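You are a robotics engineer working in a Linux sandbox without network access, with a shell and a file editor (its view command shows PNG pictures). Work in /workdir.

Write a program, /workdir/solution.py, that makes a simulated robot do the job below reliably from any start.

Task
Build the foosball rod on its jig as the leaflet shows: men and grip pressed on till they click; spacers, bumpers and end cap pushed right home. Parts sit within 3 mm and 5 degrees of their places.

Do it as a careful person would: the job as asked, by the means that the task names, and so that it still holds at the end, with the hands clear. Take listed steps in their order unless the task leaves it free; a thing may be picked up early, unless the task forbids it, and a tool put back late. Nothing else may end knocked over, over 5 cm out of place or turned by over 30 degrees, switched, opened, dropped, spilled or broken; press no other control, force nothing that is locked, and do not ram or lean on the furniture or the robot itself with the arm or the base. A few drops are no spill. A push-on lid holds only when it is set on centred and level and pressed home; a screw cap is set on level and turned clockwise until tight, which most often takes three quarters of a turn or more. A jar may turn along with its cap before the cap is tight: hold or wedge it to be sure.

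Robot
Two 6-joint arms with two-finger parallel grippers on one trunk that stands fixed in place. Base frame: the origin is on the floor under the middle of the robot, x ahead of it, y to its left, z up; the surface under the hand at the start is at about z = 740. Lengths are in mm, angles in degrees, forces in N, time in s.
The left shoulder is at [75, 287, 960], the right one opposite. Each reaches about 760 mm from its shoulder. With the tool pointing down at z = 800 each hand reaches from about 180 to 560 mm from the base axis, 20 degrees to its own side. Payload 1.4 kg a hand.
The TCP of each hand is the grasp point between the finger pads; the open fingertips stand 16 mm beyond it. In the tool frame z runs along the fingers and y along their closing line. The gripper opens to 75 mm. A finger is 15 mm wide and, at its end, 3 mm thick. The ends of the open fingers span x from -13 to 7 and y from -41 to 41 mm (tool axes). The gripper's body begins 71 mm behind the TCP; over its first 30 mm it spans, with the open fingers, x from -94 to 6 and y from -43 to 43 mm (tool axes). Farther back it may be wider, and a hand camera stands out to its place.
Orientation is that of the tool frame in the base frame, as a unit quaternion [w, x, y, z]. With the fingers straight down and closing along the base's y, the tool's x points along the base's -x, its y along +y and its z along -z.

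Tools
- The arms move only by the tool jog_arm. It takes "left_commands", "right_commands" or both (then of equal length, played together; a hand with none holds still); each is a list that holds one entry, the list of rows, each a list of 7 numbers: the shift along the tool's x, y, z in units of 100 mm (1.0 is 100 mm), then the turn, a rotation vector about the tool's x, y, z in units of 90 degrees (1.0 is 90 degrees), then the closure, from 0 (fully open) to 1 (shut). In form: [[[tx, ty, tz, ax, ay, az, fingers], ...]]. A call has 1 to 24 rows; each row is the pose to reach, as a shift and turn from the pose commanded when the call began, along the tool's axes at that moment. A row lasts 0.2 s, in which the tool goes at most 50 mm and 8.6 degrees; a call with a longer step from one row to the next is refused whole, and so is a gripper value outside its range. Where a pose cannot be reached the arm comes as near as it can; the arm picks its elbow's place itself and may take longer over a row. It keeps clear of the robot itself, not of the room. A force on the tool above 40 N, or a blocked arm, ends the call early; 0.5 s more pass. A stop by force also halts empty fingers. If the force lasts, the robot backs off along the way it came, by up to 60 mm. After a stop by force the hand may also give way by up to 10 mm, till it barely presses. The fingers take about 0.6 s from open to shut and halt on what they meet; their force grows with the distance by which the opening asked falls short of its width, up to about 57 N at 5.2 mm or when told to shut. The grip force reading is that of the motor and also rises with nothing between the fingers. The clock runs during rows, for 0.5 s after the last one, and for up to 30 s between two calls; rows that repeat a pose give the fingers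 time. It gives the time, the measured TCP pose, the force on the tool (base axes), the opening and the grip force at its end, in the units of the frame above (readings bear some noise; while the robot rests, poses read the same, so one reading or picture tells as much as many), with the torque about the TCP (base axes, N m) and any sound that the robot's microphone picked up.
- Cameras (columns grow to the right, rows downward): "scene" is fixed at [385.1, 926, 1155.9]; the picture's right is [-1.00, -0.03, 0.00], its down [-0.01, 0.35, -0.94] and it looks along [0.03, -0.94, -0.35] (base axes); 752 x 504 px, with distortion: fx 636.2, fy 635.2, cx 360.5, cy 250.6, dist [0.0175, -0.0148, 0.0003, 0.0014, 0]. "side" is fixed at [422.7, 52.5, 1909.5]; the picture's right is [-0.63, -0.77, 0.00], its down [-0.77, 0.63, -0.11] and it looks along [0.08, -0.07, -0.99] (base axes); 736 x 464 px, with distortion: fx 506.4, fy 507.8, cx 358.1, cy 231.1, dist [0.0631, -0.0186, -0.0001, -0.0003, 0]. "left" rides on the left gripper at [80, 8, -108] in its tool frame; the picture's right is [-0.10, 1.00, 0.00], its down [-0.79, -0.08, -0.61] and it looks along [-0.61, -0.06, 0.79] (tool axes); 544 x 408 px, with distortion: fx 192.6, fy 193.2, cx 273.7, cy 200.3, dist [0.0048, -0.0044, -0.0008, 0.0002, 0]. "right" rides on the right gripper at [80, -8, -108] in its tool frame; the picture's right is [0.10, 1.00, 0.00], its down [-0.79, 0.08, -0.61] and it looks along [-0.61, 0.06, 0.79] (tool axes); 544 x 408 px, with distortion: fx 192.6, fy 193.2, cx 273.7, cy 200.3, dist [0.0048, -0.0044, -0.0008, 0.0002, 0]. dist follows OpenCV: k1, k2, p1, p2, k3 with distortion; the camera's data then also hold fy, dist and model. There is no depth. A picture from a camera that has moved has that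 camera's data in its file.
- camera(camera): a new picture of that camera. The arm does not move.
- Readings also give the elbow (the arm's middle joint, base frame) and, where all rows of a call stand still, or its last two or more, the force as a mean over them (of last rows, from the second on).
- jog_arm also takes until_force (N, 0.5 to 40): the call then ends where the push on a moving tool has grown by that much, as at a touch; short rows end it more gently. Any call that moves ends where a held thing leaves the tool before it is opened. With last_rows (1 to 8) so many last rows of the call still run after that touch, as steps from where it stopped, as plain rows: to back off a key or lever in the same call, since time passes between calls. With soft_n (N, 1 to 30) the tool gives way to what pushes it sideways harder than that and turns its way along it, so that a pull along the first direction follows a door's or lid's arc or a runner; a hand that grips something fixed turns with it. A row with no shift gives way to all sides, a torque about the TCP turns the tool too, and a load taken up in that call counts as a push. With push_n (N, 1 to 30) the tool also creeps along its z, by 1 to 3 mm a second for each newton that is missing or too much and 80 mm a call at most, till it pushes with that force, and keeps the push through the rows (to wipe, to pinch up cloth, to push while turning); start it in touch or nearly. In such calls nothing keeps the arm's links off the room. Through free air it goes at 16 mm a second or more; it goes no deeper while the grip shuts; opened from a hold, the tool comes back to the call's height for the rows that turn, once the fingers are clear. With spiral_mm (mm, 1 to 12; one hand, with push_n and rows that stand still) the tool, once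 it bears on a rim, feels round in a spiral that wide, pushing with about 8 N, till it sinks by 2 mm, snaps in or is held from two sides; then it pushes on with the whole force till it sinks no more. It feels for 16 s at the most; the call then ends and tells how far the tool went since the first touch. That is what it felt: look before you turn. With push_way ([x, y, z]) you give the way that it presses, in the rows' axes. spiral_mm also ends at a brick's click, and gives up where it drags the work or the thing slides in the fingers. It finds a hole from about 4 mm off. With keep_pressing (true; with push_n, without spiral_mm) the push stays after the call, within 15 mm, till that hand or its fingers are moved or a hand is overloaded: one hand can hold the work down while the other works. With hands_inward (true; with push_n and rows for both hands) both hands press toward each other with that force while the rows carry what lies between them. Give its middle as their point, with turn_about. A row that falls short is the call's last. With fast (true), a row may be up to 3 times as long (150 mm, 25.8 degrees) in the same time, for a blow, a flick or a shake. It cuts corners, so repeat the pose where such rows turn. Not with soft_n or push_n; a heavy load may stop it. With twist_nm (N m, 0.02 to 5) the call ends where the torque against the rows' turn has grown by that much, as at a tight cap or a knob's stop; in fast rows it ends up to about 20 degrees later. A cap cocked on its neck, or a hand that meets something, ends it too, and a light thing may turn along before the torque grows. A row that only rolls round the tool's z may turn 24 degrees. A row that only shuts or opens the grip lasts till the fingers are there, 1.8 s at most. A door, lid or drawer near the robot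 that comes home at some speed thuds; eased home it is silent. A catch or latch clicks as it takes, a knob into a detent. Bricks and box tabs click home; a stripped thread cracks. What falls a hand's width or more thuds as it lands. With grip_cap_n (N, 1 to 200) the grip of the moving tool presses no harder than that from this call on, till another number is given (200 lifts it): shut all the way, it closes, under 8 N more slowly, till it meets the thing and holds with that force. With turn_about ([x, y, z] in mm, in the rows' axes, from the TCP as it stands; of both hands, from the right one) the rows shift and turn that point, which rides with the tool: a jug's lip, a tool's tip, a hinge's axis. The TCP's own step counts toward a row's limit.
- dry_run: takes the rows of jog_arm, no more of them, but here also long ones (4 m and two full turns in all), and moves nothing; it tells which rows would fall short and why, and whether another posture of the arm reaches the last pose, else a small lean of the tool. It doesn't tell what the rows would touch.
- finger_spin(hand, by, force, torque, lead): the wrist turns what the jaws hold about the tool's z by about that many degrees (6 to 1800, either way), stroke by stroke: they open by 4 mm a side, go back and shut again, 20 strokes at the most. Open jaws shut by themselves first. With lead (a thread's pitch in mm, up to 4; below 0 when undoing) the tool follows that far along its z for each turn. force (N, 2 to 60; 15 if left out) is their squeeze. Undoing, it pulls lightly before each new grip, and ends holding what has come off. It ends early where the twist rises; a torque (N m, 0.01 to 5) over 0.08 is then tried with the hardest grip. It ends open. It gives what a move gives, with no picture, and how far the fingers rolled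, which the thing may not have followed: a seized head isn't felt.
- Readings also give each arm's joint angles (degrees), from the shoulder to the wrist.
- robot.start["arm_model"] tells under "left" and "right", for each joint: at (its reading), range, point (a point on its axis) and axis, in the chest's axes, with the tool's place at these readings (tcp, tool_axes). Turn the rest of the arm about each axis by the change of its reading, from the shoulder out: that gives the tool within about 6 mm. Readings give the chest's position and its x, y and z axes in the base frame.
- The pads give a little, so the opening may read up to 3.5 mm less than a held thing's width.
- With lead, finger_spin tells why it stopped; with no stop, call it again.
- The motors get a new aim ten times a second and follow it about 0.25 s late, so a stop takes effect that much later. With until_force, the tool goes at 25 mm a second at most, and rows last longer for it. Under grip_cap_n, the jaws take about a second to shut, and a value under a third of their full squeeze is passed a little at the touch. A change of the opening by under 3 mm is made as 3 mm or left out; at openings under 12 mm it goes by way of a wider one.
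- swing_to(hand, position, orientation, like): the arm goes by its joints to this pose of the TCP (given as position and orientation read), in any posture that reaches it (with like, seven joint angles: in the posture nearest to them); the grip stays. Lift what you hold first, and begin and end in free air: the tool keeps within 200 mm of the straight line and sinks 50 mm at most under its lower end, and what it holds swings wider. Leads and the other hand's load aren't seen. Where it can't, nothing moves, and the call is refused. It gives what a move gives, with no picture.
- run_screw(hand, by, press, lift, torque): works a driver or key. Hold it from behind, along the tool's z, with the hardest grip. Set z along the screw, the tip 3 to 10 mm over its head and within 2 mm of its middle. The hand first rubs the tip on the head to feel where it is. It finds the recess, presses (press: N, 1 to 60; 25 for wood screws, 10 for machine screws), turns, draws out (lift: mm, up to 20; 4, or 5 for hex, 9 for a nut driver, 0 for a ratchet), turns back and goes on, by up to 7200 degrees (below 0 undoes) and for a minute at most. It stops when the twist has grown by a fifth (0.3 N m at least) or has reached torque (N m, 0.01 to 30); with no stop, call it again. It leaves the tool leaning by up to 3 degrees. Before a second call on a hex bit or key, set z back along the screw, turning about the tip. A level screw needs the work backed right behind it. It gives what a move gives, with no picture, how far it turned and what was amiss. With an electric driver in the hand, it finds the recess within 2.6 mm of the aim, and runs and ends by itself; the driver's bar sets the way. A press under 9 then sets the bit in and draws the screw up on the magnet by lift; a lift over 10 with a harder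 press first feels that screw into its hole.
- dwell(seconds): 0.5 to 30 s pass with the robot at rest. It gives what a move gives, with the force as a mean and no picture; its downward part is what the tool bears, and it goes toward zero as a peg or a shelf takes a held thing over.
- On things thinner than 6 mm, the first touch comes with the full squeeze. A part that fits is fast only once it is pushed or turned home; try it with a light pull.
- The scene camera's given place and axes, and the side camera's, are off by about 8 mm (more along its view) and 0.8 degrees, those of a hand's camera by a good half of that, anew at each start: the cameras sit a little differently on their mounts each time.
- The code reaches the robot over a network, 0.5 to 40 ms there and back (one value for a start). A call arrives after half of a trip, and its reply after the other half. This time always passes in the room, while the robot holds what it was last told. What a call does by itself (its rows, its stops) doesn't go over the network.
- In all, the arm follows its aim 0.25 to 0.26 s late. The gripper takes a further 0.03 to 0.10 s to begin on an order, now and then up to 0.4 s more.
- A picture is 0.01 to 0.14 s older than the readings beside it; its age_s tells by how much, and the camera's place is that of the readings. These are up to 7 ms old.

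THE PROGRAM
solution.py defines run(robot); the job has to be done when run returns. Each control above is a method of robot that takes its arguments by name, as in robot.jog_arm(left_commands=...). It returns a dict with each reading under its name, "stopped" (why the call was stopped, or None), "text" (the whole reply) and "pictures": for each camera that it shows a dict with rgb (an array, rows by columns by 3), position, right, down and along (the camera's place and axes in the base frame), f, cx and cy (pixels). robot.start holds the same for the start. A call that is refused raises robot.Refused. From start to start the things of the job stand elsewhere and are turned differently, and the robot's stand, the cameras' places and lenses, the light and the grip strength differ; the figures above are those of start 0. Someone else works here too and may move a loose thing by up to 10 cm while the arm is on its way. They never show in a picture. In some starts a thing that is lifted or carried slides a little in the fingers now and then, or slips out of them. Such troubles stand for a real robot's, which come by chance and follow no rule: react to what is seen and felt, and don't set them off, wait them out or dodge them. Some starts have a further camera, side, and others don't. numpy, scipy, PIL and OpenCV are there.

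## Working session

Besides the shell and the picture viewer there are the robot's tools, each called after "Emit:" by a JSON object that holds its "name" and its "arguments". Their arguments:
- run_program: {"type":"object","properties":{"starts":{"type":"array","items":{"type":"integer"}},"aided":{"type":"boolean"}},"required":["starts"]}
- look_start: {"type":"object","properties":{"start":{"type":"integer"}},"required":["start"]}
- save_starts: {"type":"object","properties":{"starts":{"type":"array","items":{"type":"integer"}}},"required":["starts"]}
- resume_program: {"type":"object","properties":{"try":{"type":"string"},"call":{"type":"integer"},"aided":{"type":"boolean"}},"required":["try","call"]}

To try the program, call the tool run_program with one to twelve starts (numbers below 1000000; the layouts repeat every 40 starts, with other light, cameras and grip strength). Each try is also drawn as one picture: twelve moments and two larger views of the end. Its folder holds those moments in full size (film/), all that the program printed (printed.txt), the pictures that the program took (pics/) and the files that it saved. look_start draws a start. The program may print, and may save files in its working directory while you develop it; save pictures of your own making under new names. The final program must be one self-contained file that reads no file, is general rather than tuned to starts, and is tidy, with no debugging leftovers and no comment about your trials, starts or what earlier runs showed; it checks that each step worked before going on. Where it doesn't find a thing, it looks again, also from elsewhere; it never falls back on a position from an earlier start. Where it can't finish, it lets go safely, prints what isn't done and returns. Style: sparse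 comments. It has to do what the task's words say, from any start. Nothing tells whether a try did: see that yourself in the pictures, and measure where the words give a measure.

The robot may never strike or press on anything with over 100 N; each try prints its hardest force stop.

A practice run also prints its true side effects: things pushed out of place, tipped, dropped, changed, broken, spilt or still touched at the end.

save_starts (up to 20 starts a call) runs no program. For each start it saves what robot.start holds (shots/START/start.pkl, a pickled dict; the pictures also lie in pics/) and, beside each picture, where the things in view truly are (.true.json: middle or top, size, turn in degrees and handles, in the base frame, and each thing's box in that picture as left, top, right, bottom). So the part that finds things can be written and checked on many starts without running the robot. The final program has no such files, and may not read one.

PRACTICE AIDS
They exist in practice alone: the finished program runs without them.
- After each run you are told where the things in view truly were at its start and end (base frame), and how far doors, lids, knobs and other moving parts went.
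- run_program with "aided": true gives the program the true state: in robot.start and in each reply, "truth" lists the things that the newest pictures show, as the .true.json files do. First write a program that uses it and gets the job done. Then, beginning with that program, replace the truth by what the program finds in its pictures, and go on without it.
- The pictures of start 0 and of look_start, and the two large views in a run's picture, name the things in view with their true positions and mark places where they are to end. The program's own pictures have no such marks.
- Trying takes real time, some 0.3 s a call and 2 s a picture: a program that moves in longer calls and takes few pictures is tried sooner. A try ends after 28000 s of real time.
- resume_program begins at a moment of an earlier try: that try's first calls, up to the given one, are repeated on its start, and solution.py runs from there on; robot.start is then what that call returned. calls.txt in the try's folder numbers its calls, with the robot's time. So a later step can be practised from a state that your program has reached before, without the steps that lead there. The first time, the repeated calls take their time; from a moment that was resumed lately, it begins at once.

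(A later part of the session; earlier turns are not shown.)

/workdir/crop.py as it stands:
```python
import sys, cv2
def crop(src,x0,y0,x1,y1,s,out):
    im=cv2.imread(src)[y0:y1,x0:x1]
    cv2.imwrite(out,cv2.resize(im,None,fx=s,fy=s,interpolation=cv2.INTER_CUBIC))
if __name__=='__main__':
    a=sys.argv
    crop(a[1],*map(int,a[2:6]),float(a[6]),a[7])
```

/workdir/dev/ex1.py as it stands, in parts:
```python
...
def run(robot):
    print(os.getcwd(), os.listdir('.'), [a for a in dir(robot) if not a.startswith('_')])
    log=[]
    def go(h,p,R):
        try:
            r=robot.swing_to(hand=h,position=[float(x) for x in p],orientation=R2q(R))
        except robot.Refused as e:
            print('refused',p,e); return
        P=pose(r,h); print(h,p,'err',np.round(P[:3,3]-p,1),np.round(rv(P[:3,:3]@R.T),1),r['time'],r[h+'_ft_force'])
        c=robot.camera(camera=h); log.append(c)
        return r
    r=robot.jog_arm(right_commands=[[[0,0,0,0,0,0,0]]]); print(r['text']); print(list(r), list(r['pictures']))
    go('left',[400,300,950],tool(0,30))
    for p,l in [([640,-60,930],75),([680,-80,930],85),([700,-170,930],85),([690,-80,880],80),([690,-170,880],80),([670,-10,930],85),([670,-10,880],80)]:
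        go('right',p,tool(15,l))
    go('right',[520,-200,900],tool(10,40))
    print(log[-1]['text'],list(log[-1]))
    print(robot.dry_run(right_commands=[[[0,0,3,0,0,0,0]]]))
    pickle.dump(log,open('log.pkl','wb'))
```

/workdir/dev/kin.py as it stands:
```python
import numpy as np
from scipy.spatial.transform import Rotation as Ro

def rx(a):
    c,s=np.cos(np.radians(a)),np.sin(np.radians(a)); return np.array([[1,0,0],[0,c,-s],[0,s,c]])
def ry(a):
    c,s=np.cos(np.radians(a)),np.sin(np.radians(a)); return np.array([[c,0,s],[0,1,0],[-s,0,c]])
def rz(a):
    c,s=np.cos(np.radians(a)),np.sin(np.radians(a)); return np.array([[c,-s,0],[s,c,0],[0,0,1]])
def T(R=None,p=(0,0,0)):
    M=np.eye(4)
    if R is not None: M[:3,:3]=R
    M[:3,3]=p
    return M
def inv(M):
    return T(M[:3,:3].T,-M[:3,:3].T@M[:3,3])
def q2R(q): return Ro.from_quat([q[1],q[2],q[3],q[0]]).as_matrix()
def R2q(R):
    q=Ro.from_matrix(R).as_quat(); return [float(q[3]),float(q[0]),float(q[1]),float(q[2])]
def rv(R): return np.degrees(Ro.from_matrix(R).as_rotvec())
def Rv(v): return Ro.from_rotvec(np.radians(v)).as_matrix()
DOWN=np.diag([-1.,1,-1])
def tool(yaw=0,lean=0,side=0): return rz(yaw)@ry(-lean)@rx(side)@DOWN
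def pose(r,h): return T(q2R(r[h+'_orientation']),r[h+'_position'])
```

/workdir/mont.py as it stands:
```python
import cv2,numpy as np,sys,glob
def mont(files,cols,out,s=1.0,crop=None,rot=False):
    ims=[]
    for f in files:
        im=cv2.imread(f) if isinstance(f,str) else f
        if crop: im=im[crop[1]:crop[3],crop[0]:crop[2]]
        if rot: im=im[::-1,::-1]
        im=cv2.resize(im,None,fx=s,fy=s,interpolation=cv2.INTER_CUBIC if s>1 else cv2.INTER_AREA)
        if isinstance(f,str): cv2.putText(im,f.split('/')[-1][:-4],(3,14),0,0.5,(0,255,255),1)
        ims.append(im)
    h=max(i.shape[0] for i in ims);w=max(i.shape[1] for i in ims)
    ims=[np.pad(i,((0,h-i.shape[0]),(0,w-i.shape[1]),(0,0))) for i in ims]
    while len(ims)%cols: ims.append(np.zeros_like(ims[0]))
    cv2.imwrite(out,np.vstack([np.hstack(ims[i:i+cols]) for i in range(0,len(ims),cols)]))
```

View /workdir/v/a.png

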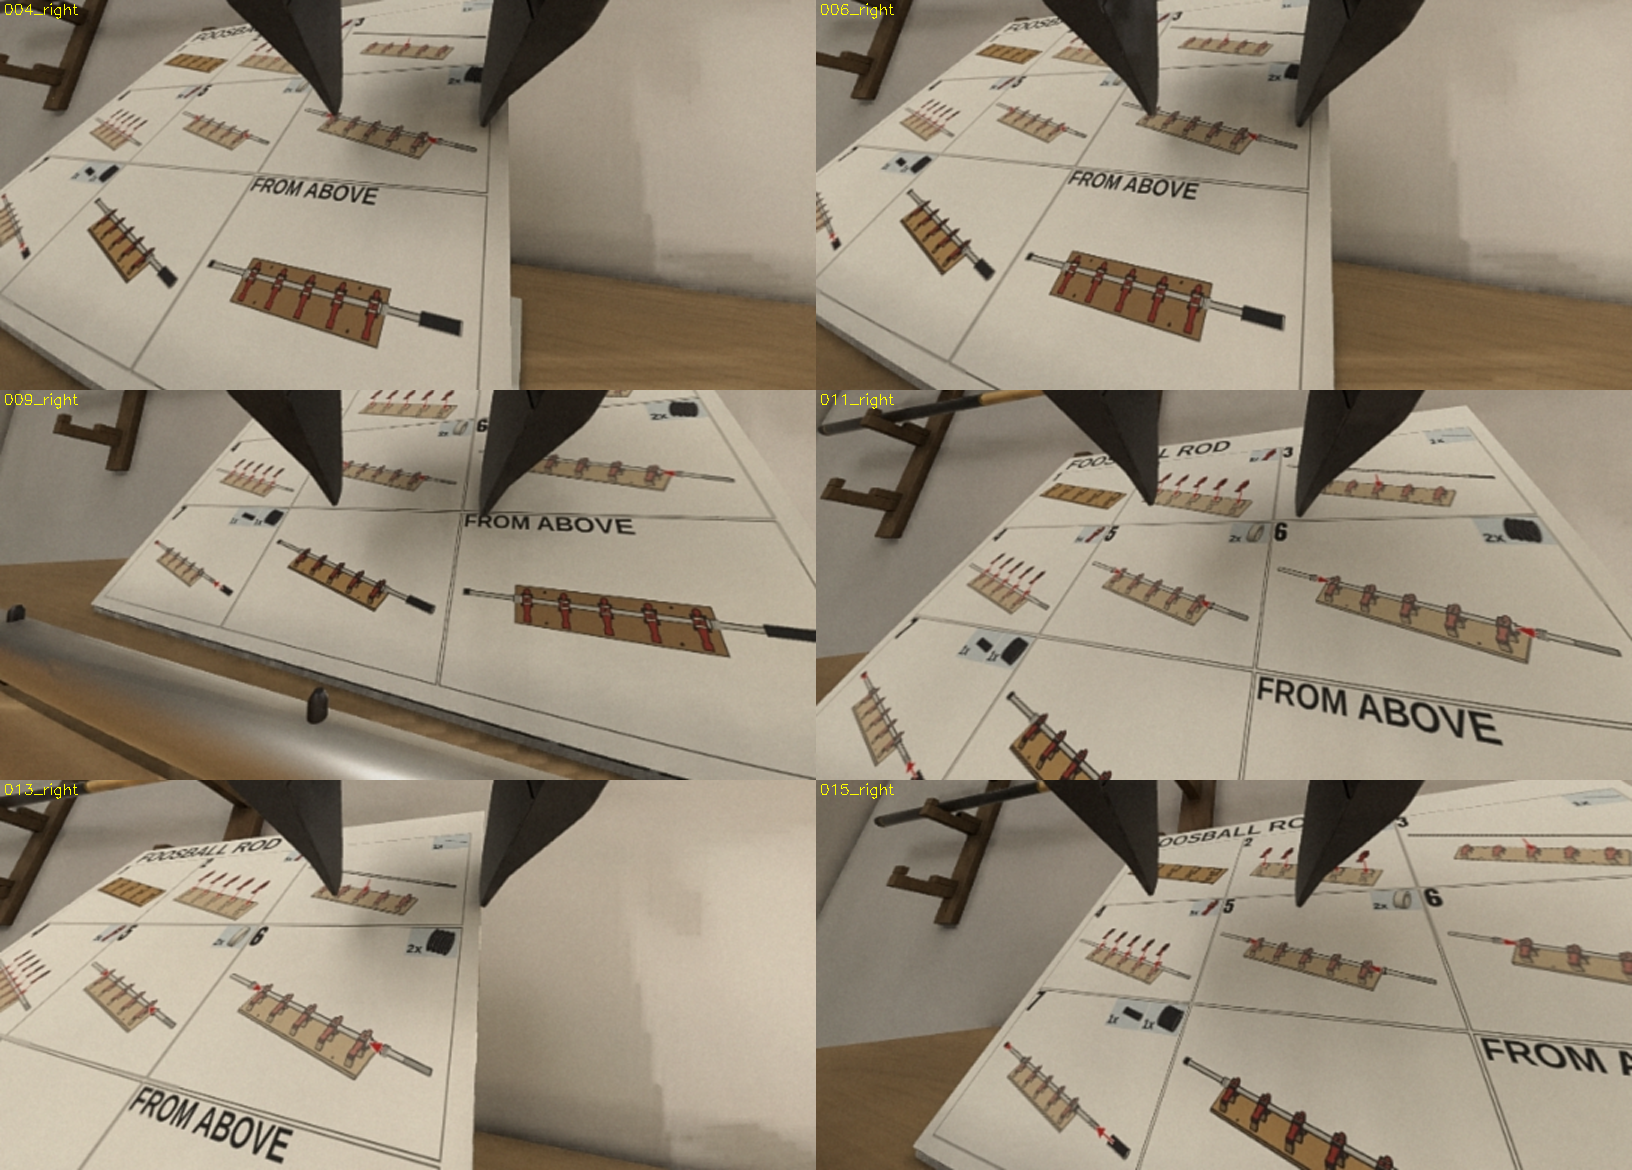

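View /workdir/v/b.png

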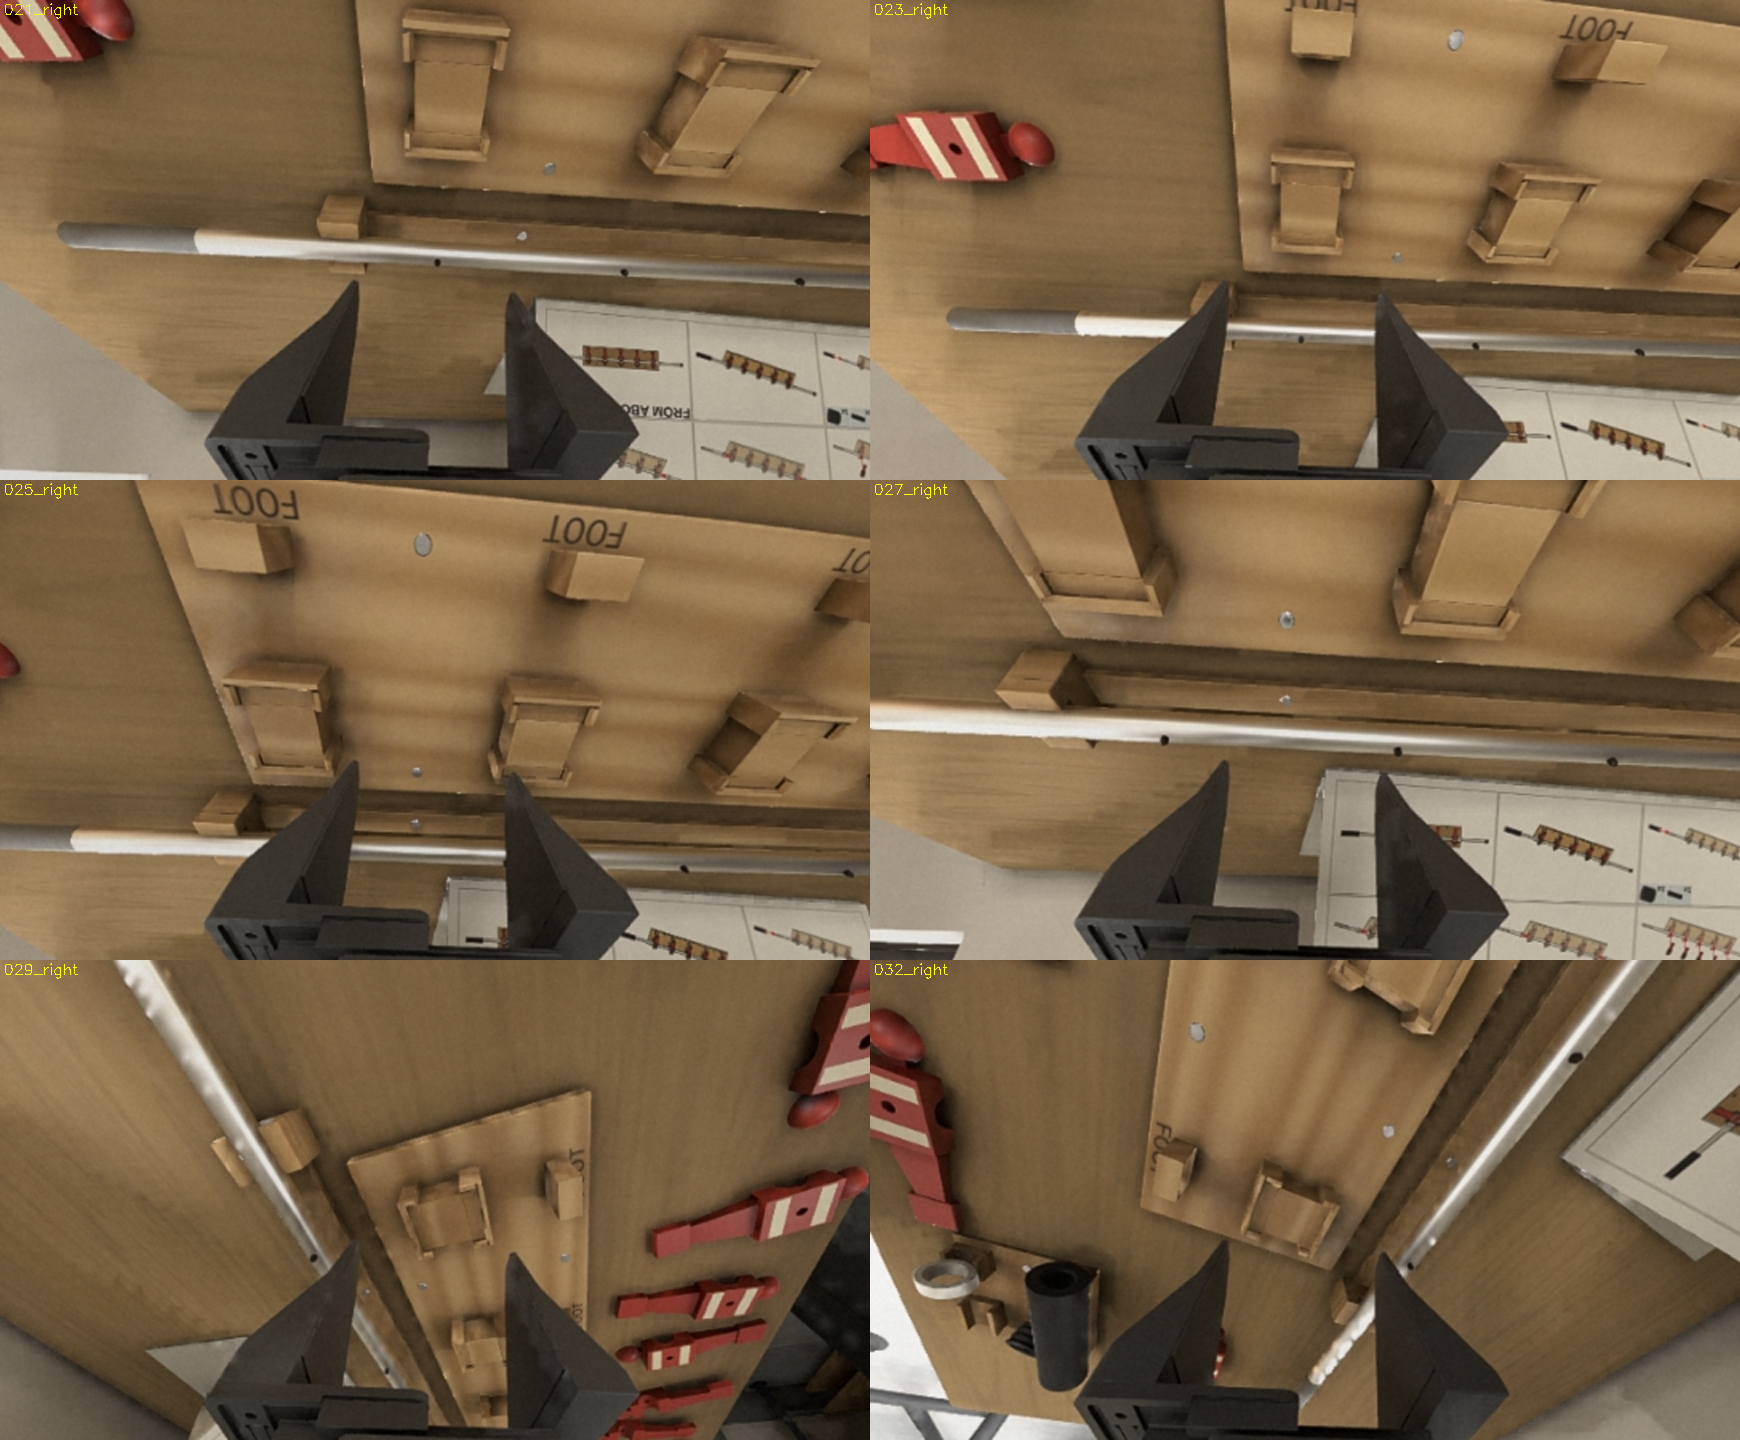

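```bash
cd /workdir; python3 - <<'E'
from mont import *
fs=[f for f in sorted(glob.glob('runs/005_start28/pics/*.png')) if '/000' not in f]
mont([fs[i] for i in (14,15,16,18,19,20,21,25)],2,'v/a.png',1.6,(0,0,544,260))
a=cv2.imread(fs[0])[::-1,::-1]; b=cv2.imread(fs[3])[::-1,::-1]; c=cv2.imread(fs[5])[::-1,::-1]
mont([a[300:390,130:330],b[250:340,330:530],c[318:408,240:440],c[270:360,20:220]],2,'v/b.png',4)
E
```

```text
(no output)
```

View /workdir/v/a.png

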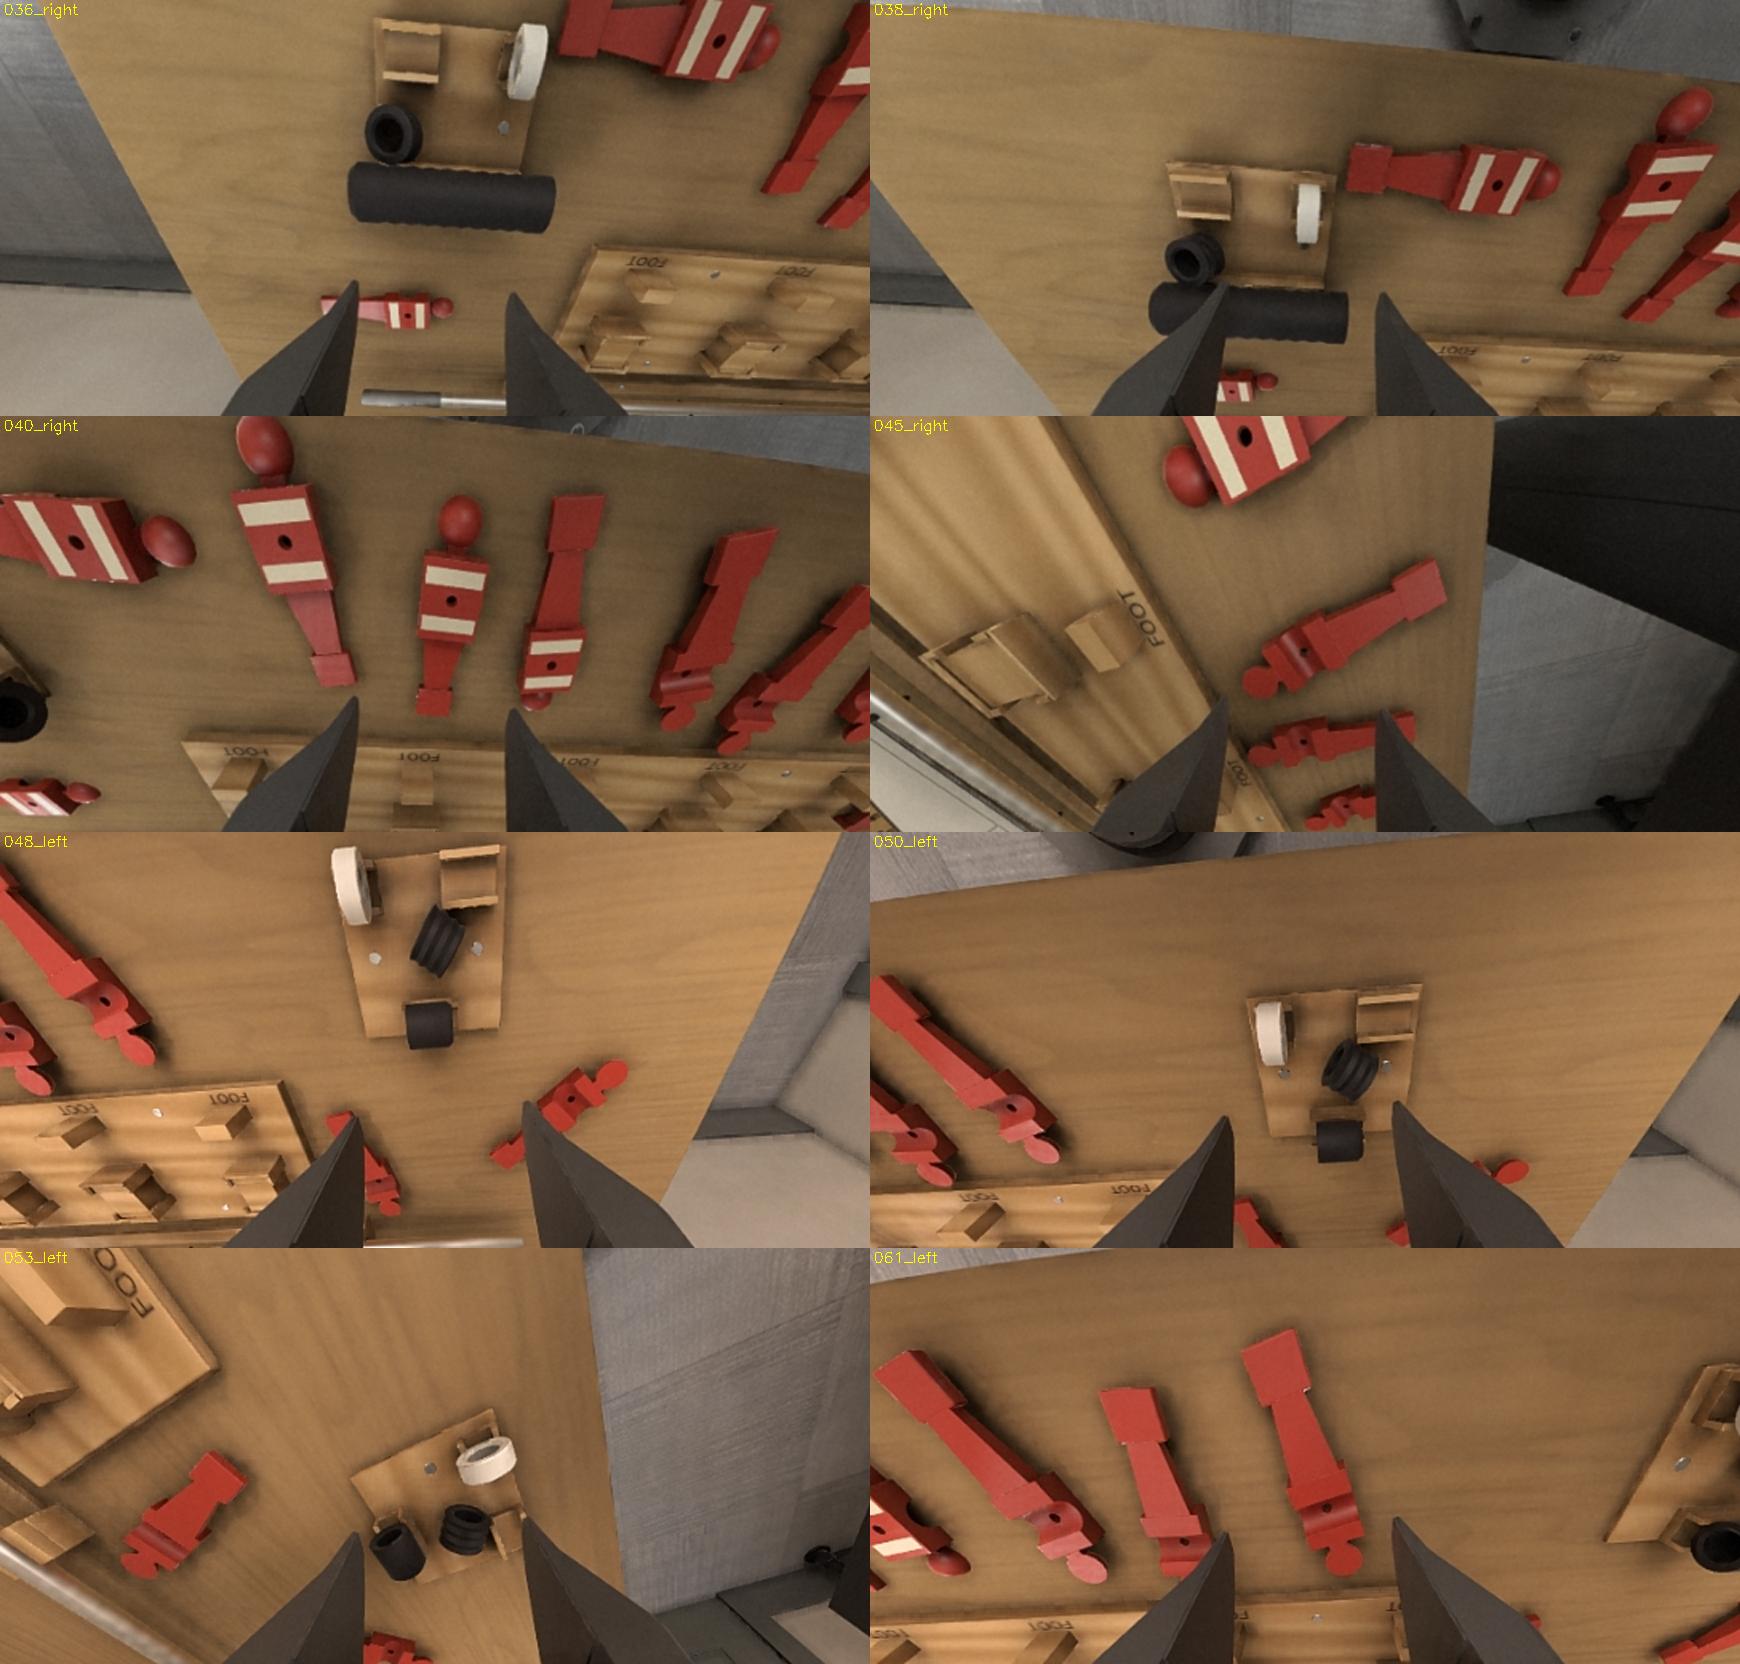

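View /workdir/v/b.png

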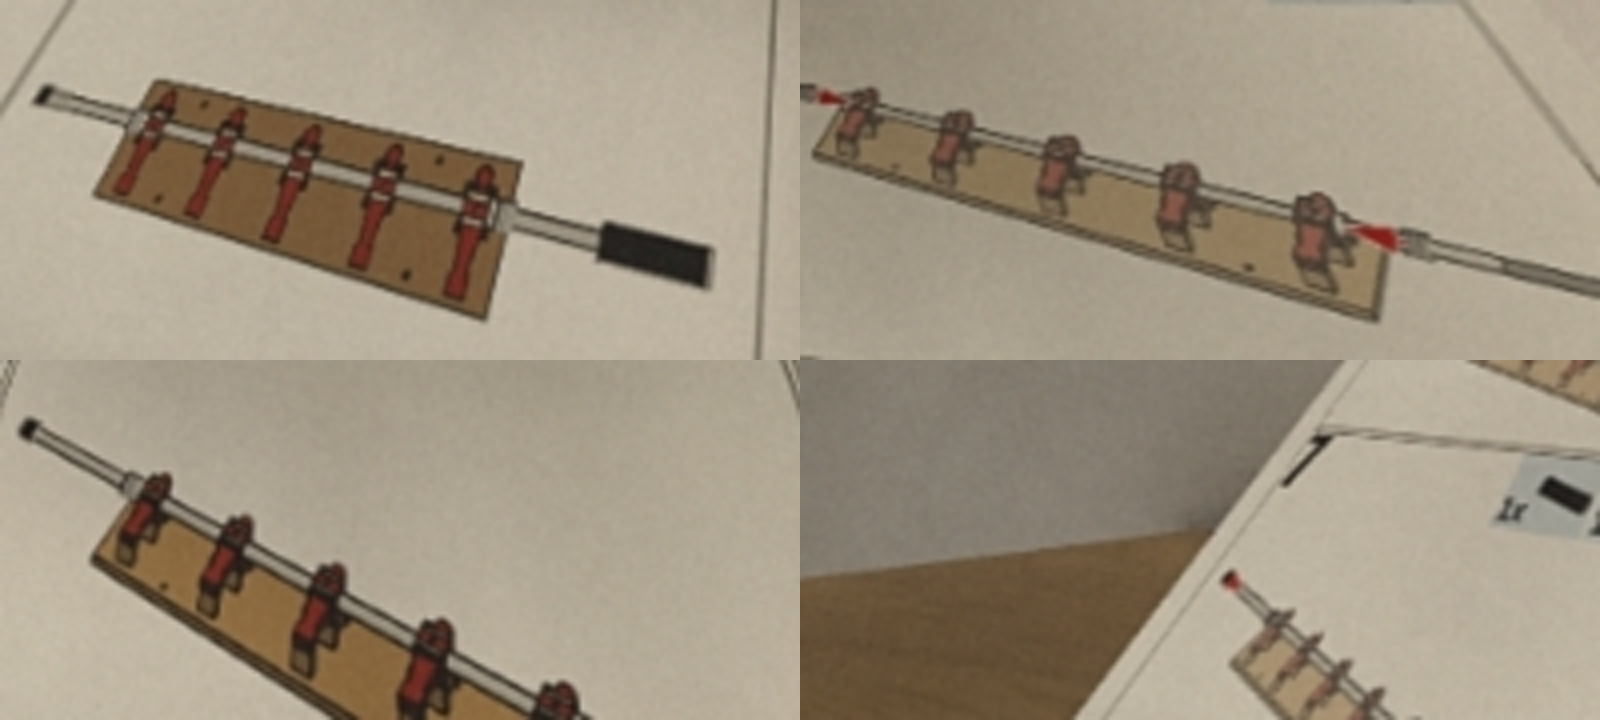

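```bash
cd /workdir; python3 - <<'E'
from mont import *
P='runs/005_start28/pics/'
def c(n,x,y,w=130,h=110):
    im=cv2.imread(P+n+'.png')[y:y+h,x:x+w].astype(np.float32)
    lo,hi=np.percentile(im,0.5),np.percentile(im,99.8)
    return np.clip((im-lo)/(hi-lo)*255,0,255).astype(np.uint8)
S=cv2.imread('shots/0/pics/000_scene.png')
mont([c('021_right',220,0),c('021_right',390,10),c('027_right',310,0),c('045_right',20,100),c('029_right',230,100),c('027_right',60,80)],3,'v/a.png',4.4)
E
python3 crop.py shots/0/pics/000_scene.png 100 290 300 390 7 v/b.png
```

```text
(no output)
```

View /workdir/v/a.png

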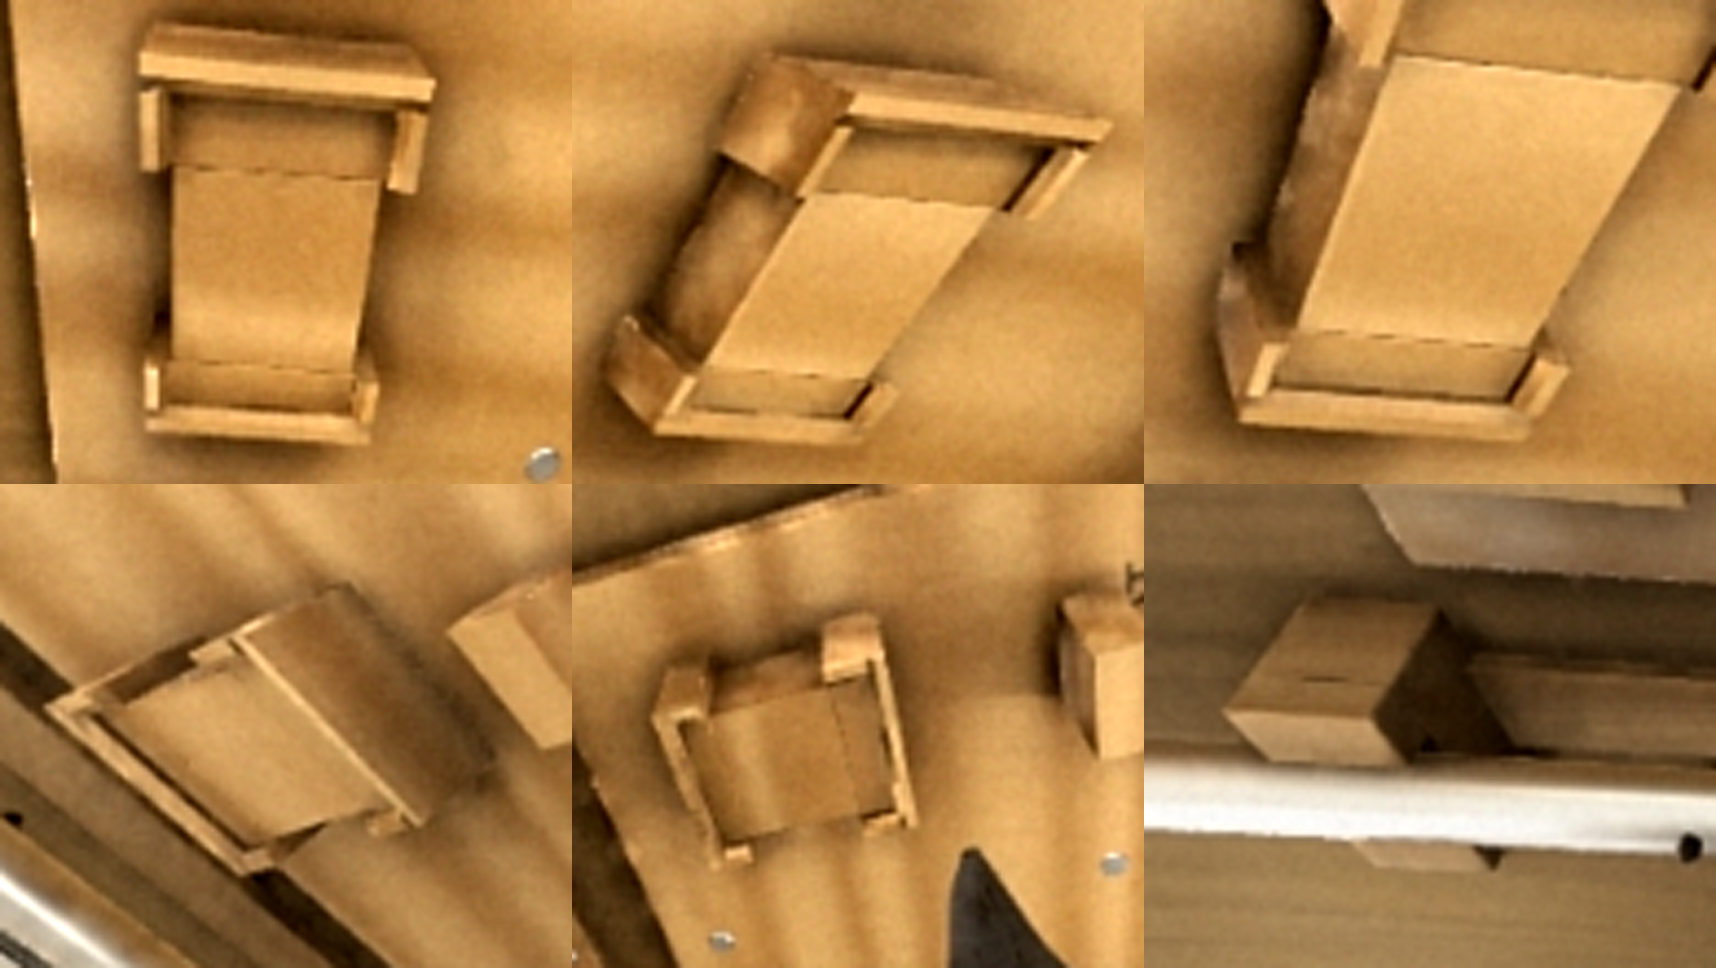

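View /workdir/v/b.png

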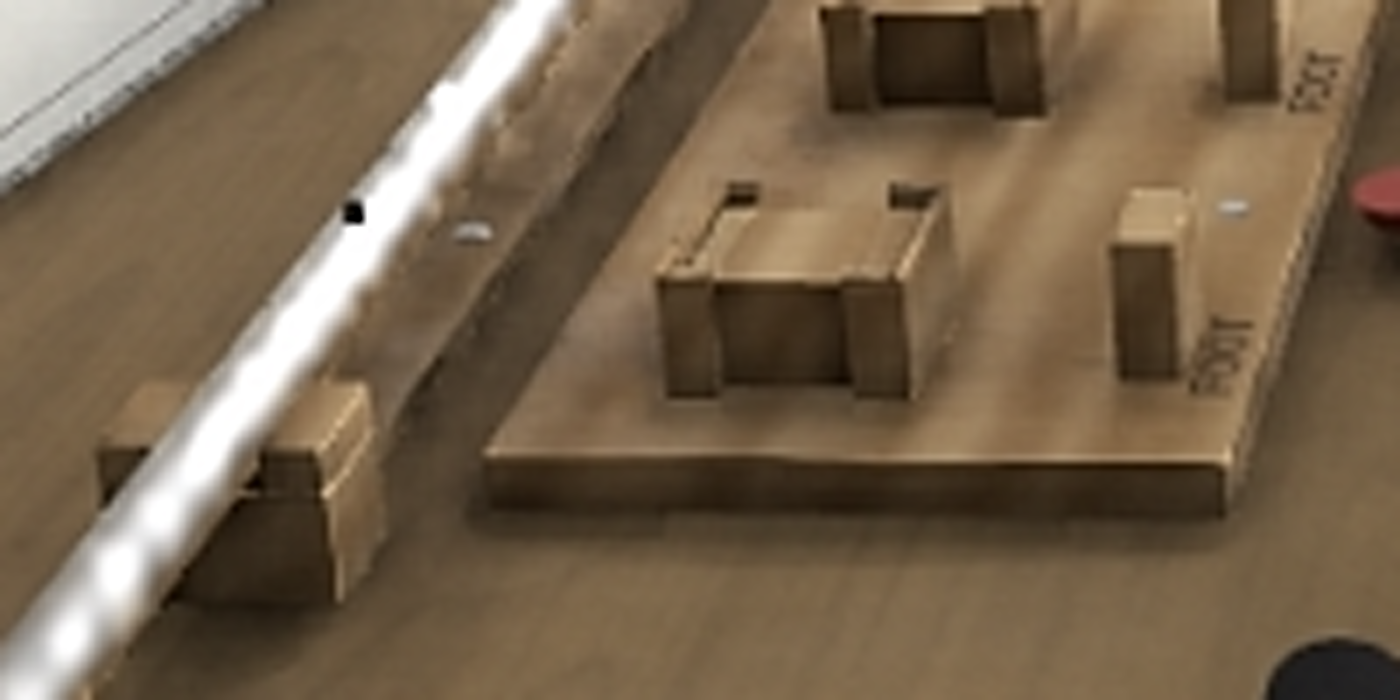

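```bash
cd /workdir/dev; cat > rect.py <<'E'
import sys; sys.path.insert(0,'/workdir/dev')
from kin import *
import cv2,pickle,json
def camT(p):
    R=np.array([p['right'],p['down'],p['along']]).T
    U,_,V=np.linalg.svd(R); return T(U@V,p['position'])
def K(p): return np.array([[p['f'],0,p['cx']],[0,p['fy'],p['cy']],[0,0,1]])
def proj(p,C,X):
    Xc=(X-C[:3,3])@C[:3,:3]
    return cv2.projectPoints(Xc.reshape(-1,3),np.zeros(3),np.zeros(3),K(p),np.array(p['dist']))[0].reshape(X.shape[:-1]+(2,))
E
python3 - <<'E'
from rect import *
from scipy.optimize import least_squares
from scipy import ndimage as ni
out=[]
for s in [25,26]:
    st=pickle.load(open(f'../shots/{s}/start.pkl','rb')); p=st['pictures']['side']; C=camT(p)
    th=json.load(open(f'../shots/{s}/pics/000_side.true.json'))['things']
    rod=[t for t in th if 'spare' in t['name']][0]['centre']
    X=np.array([t['centre'] for t in th if 'shell' in t['name']]); B=np.array([t['box'] for t in th if 'shell' in t['name']]); uv=(B[:,:2]+B[:,2:])/2
    f=lambda x:np.r_[(proj(p,C@T(Rv(x[:3]),x[3:]),X)-uv).ravel(),x[:3]/.5,x[3:]/5]
    x=least_squares(f,np.zeros(6),loss='cauchy').x; C=C@T(Rv(x[:3]),x[3:])
    k=1.7
    xs=np.arange(40,-330,-1/k); ys=np.arange(500,-500,-1/k)
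    G=np.stack(np.broadcast_arrays(xs[:,None]+rod[0],ys[None]+rod[1],750. if s==25 else 775.),-1)
    m=proj(p,C,G).astype(np.float32)
    im=cv2.remap(p['rgb'][...,::-1],m[...,0],m[...,1],cv2.INTER_CUBIC)
    for y in range(-450,500,50): cv2.putText(im,str(y),(int((500-y)*k),12),0,.4,(255,255,0)); im[:8,int((500-y)*k)]=255; im[::10,int((500-y)*k)]=255
    for x in range(-300,40,50): cv2.putText(im,str(x),(0,int((40-x)*k)),0,.4,(255,255,0)); im[int((40-x)*k),::10]=255
    out.append(im)
cv2.imwrite('../v/a.png',np.vstack(out))
E
```

```text
(no output)
```

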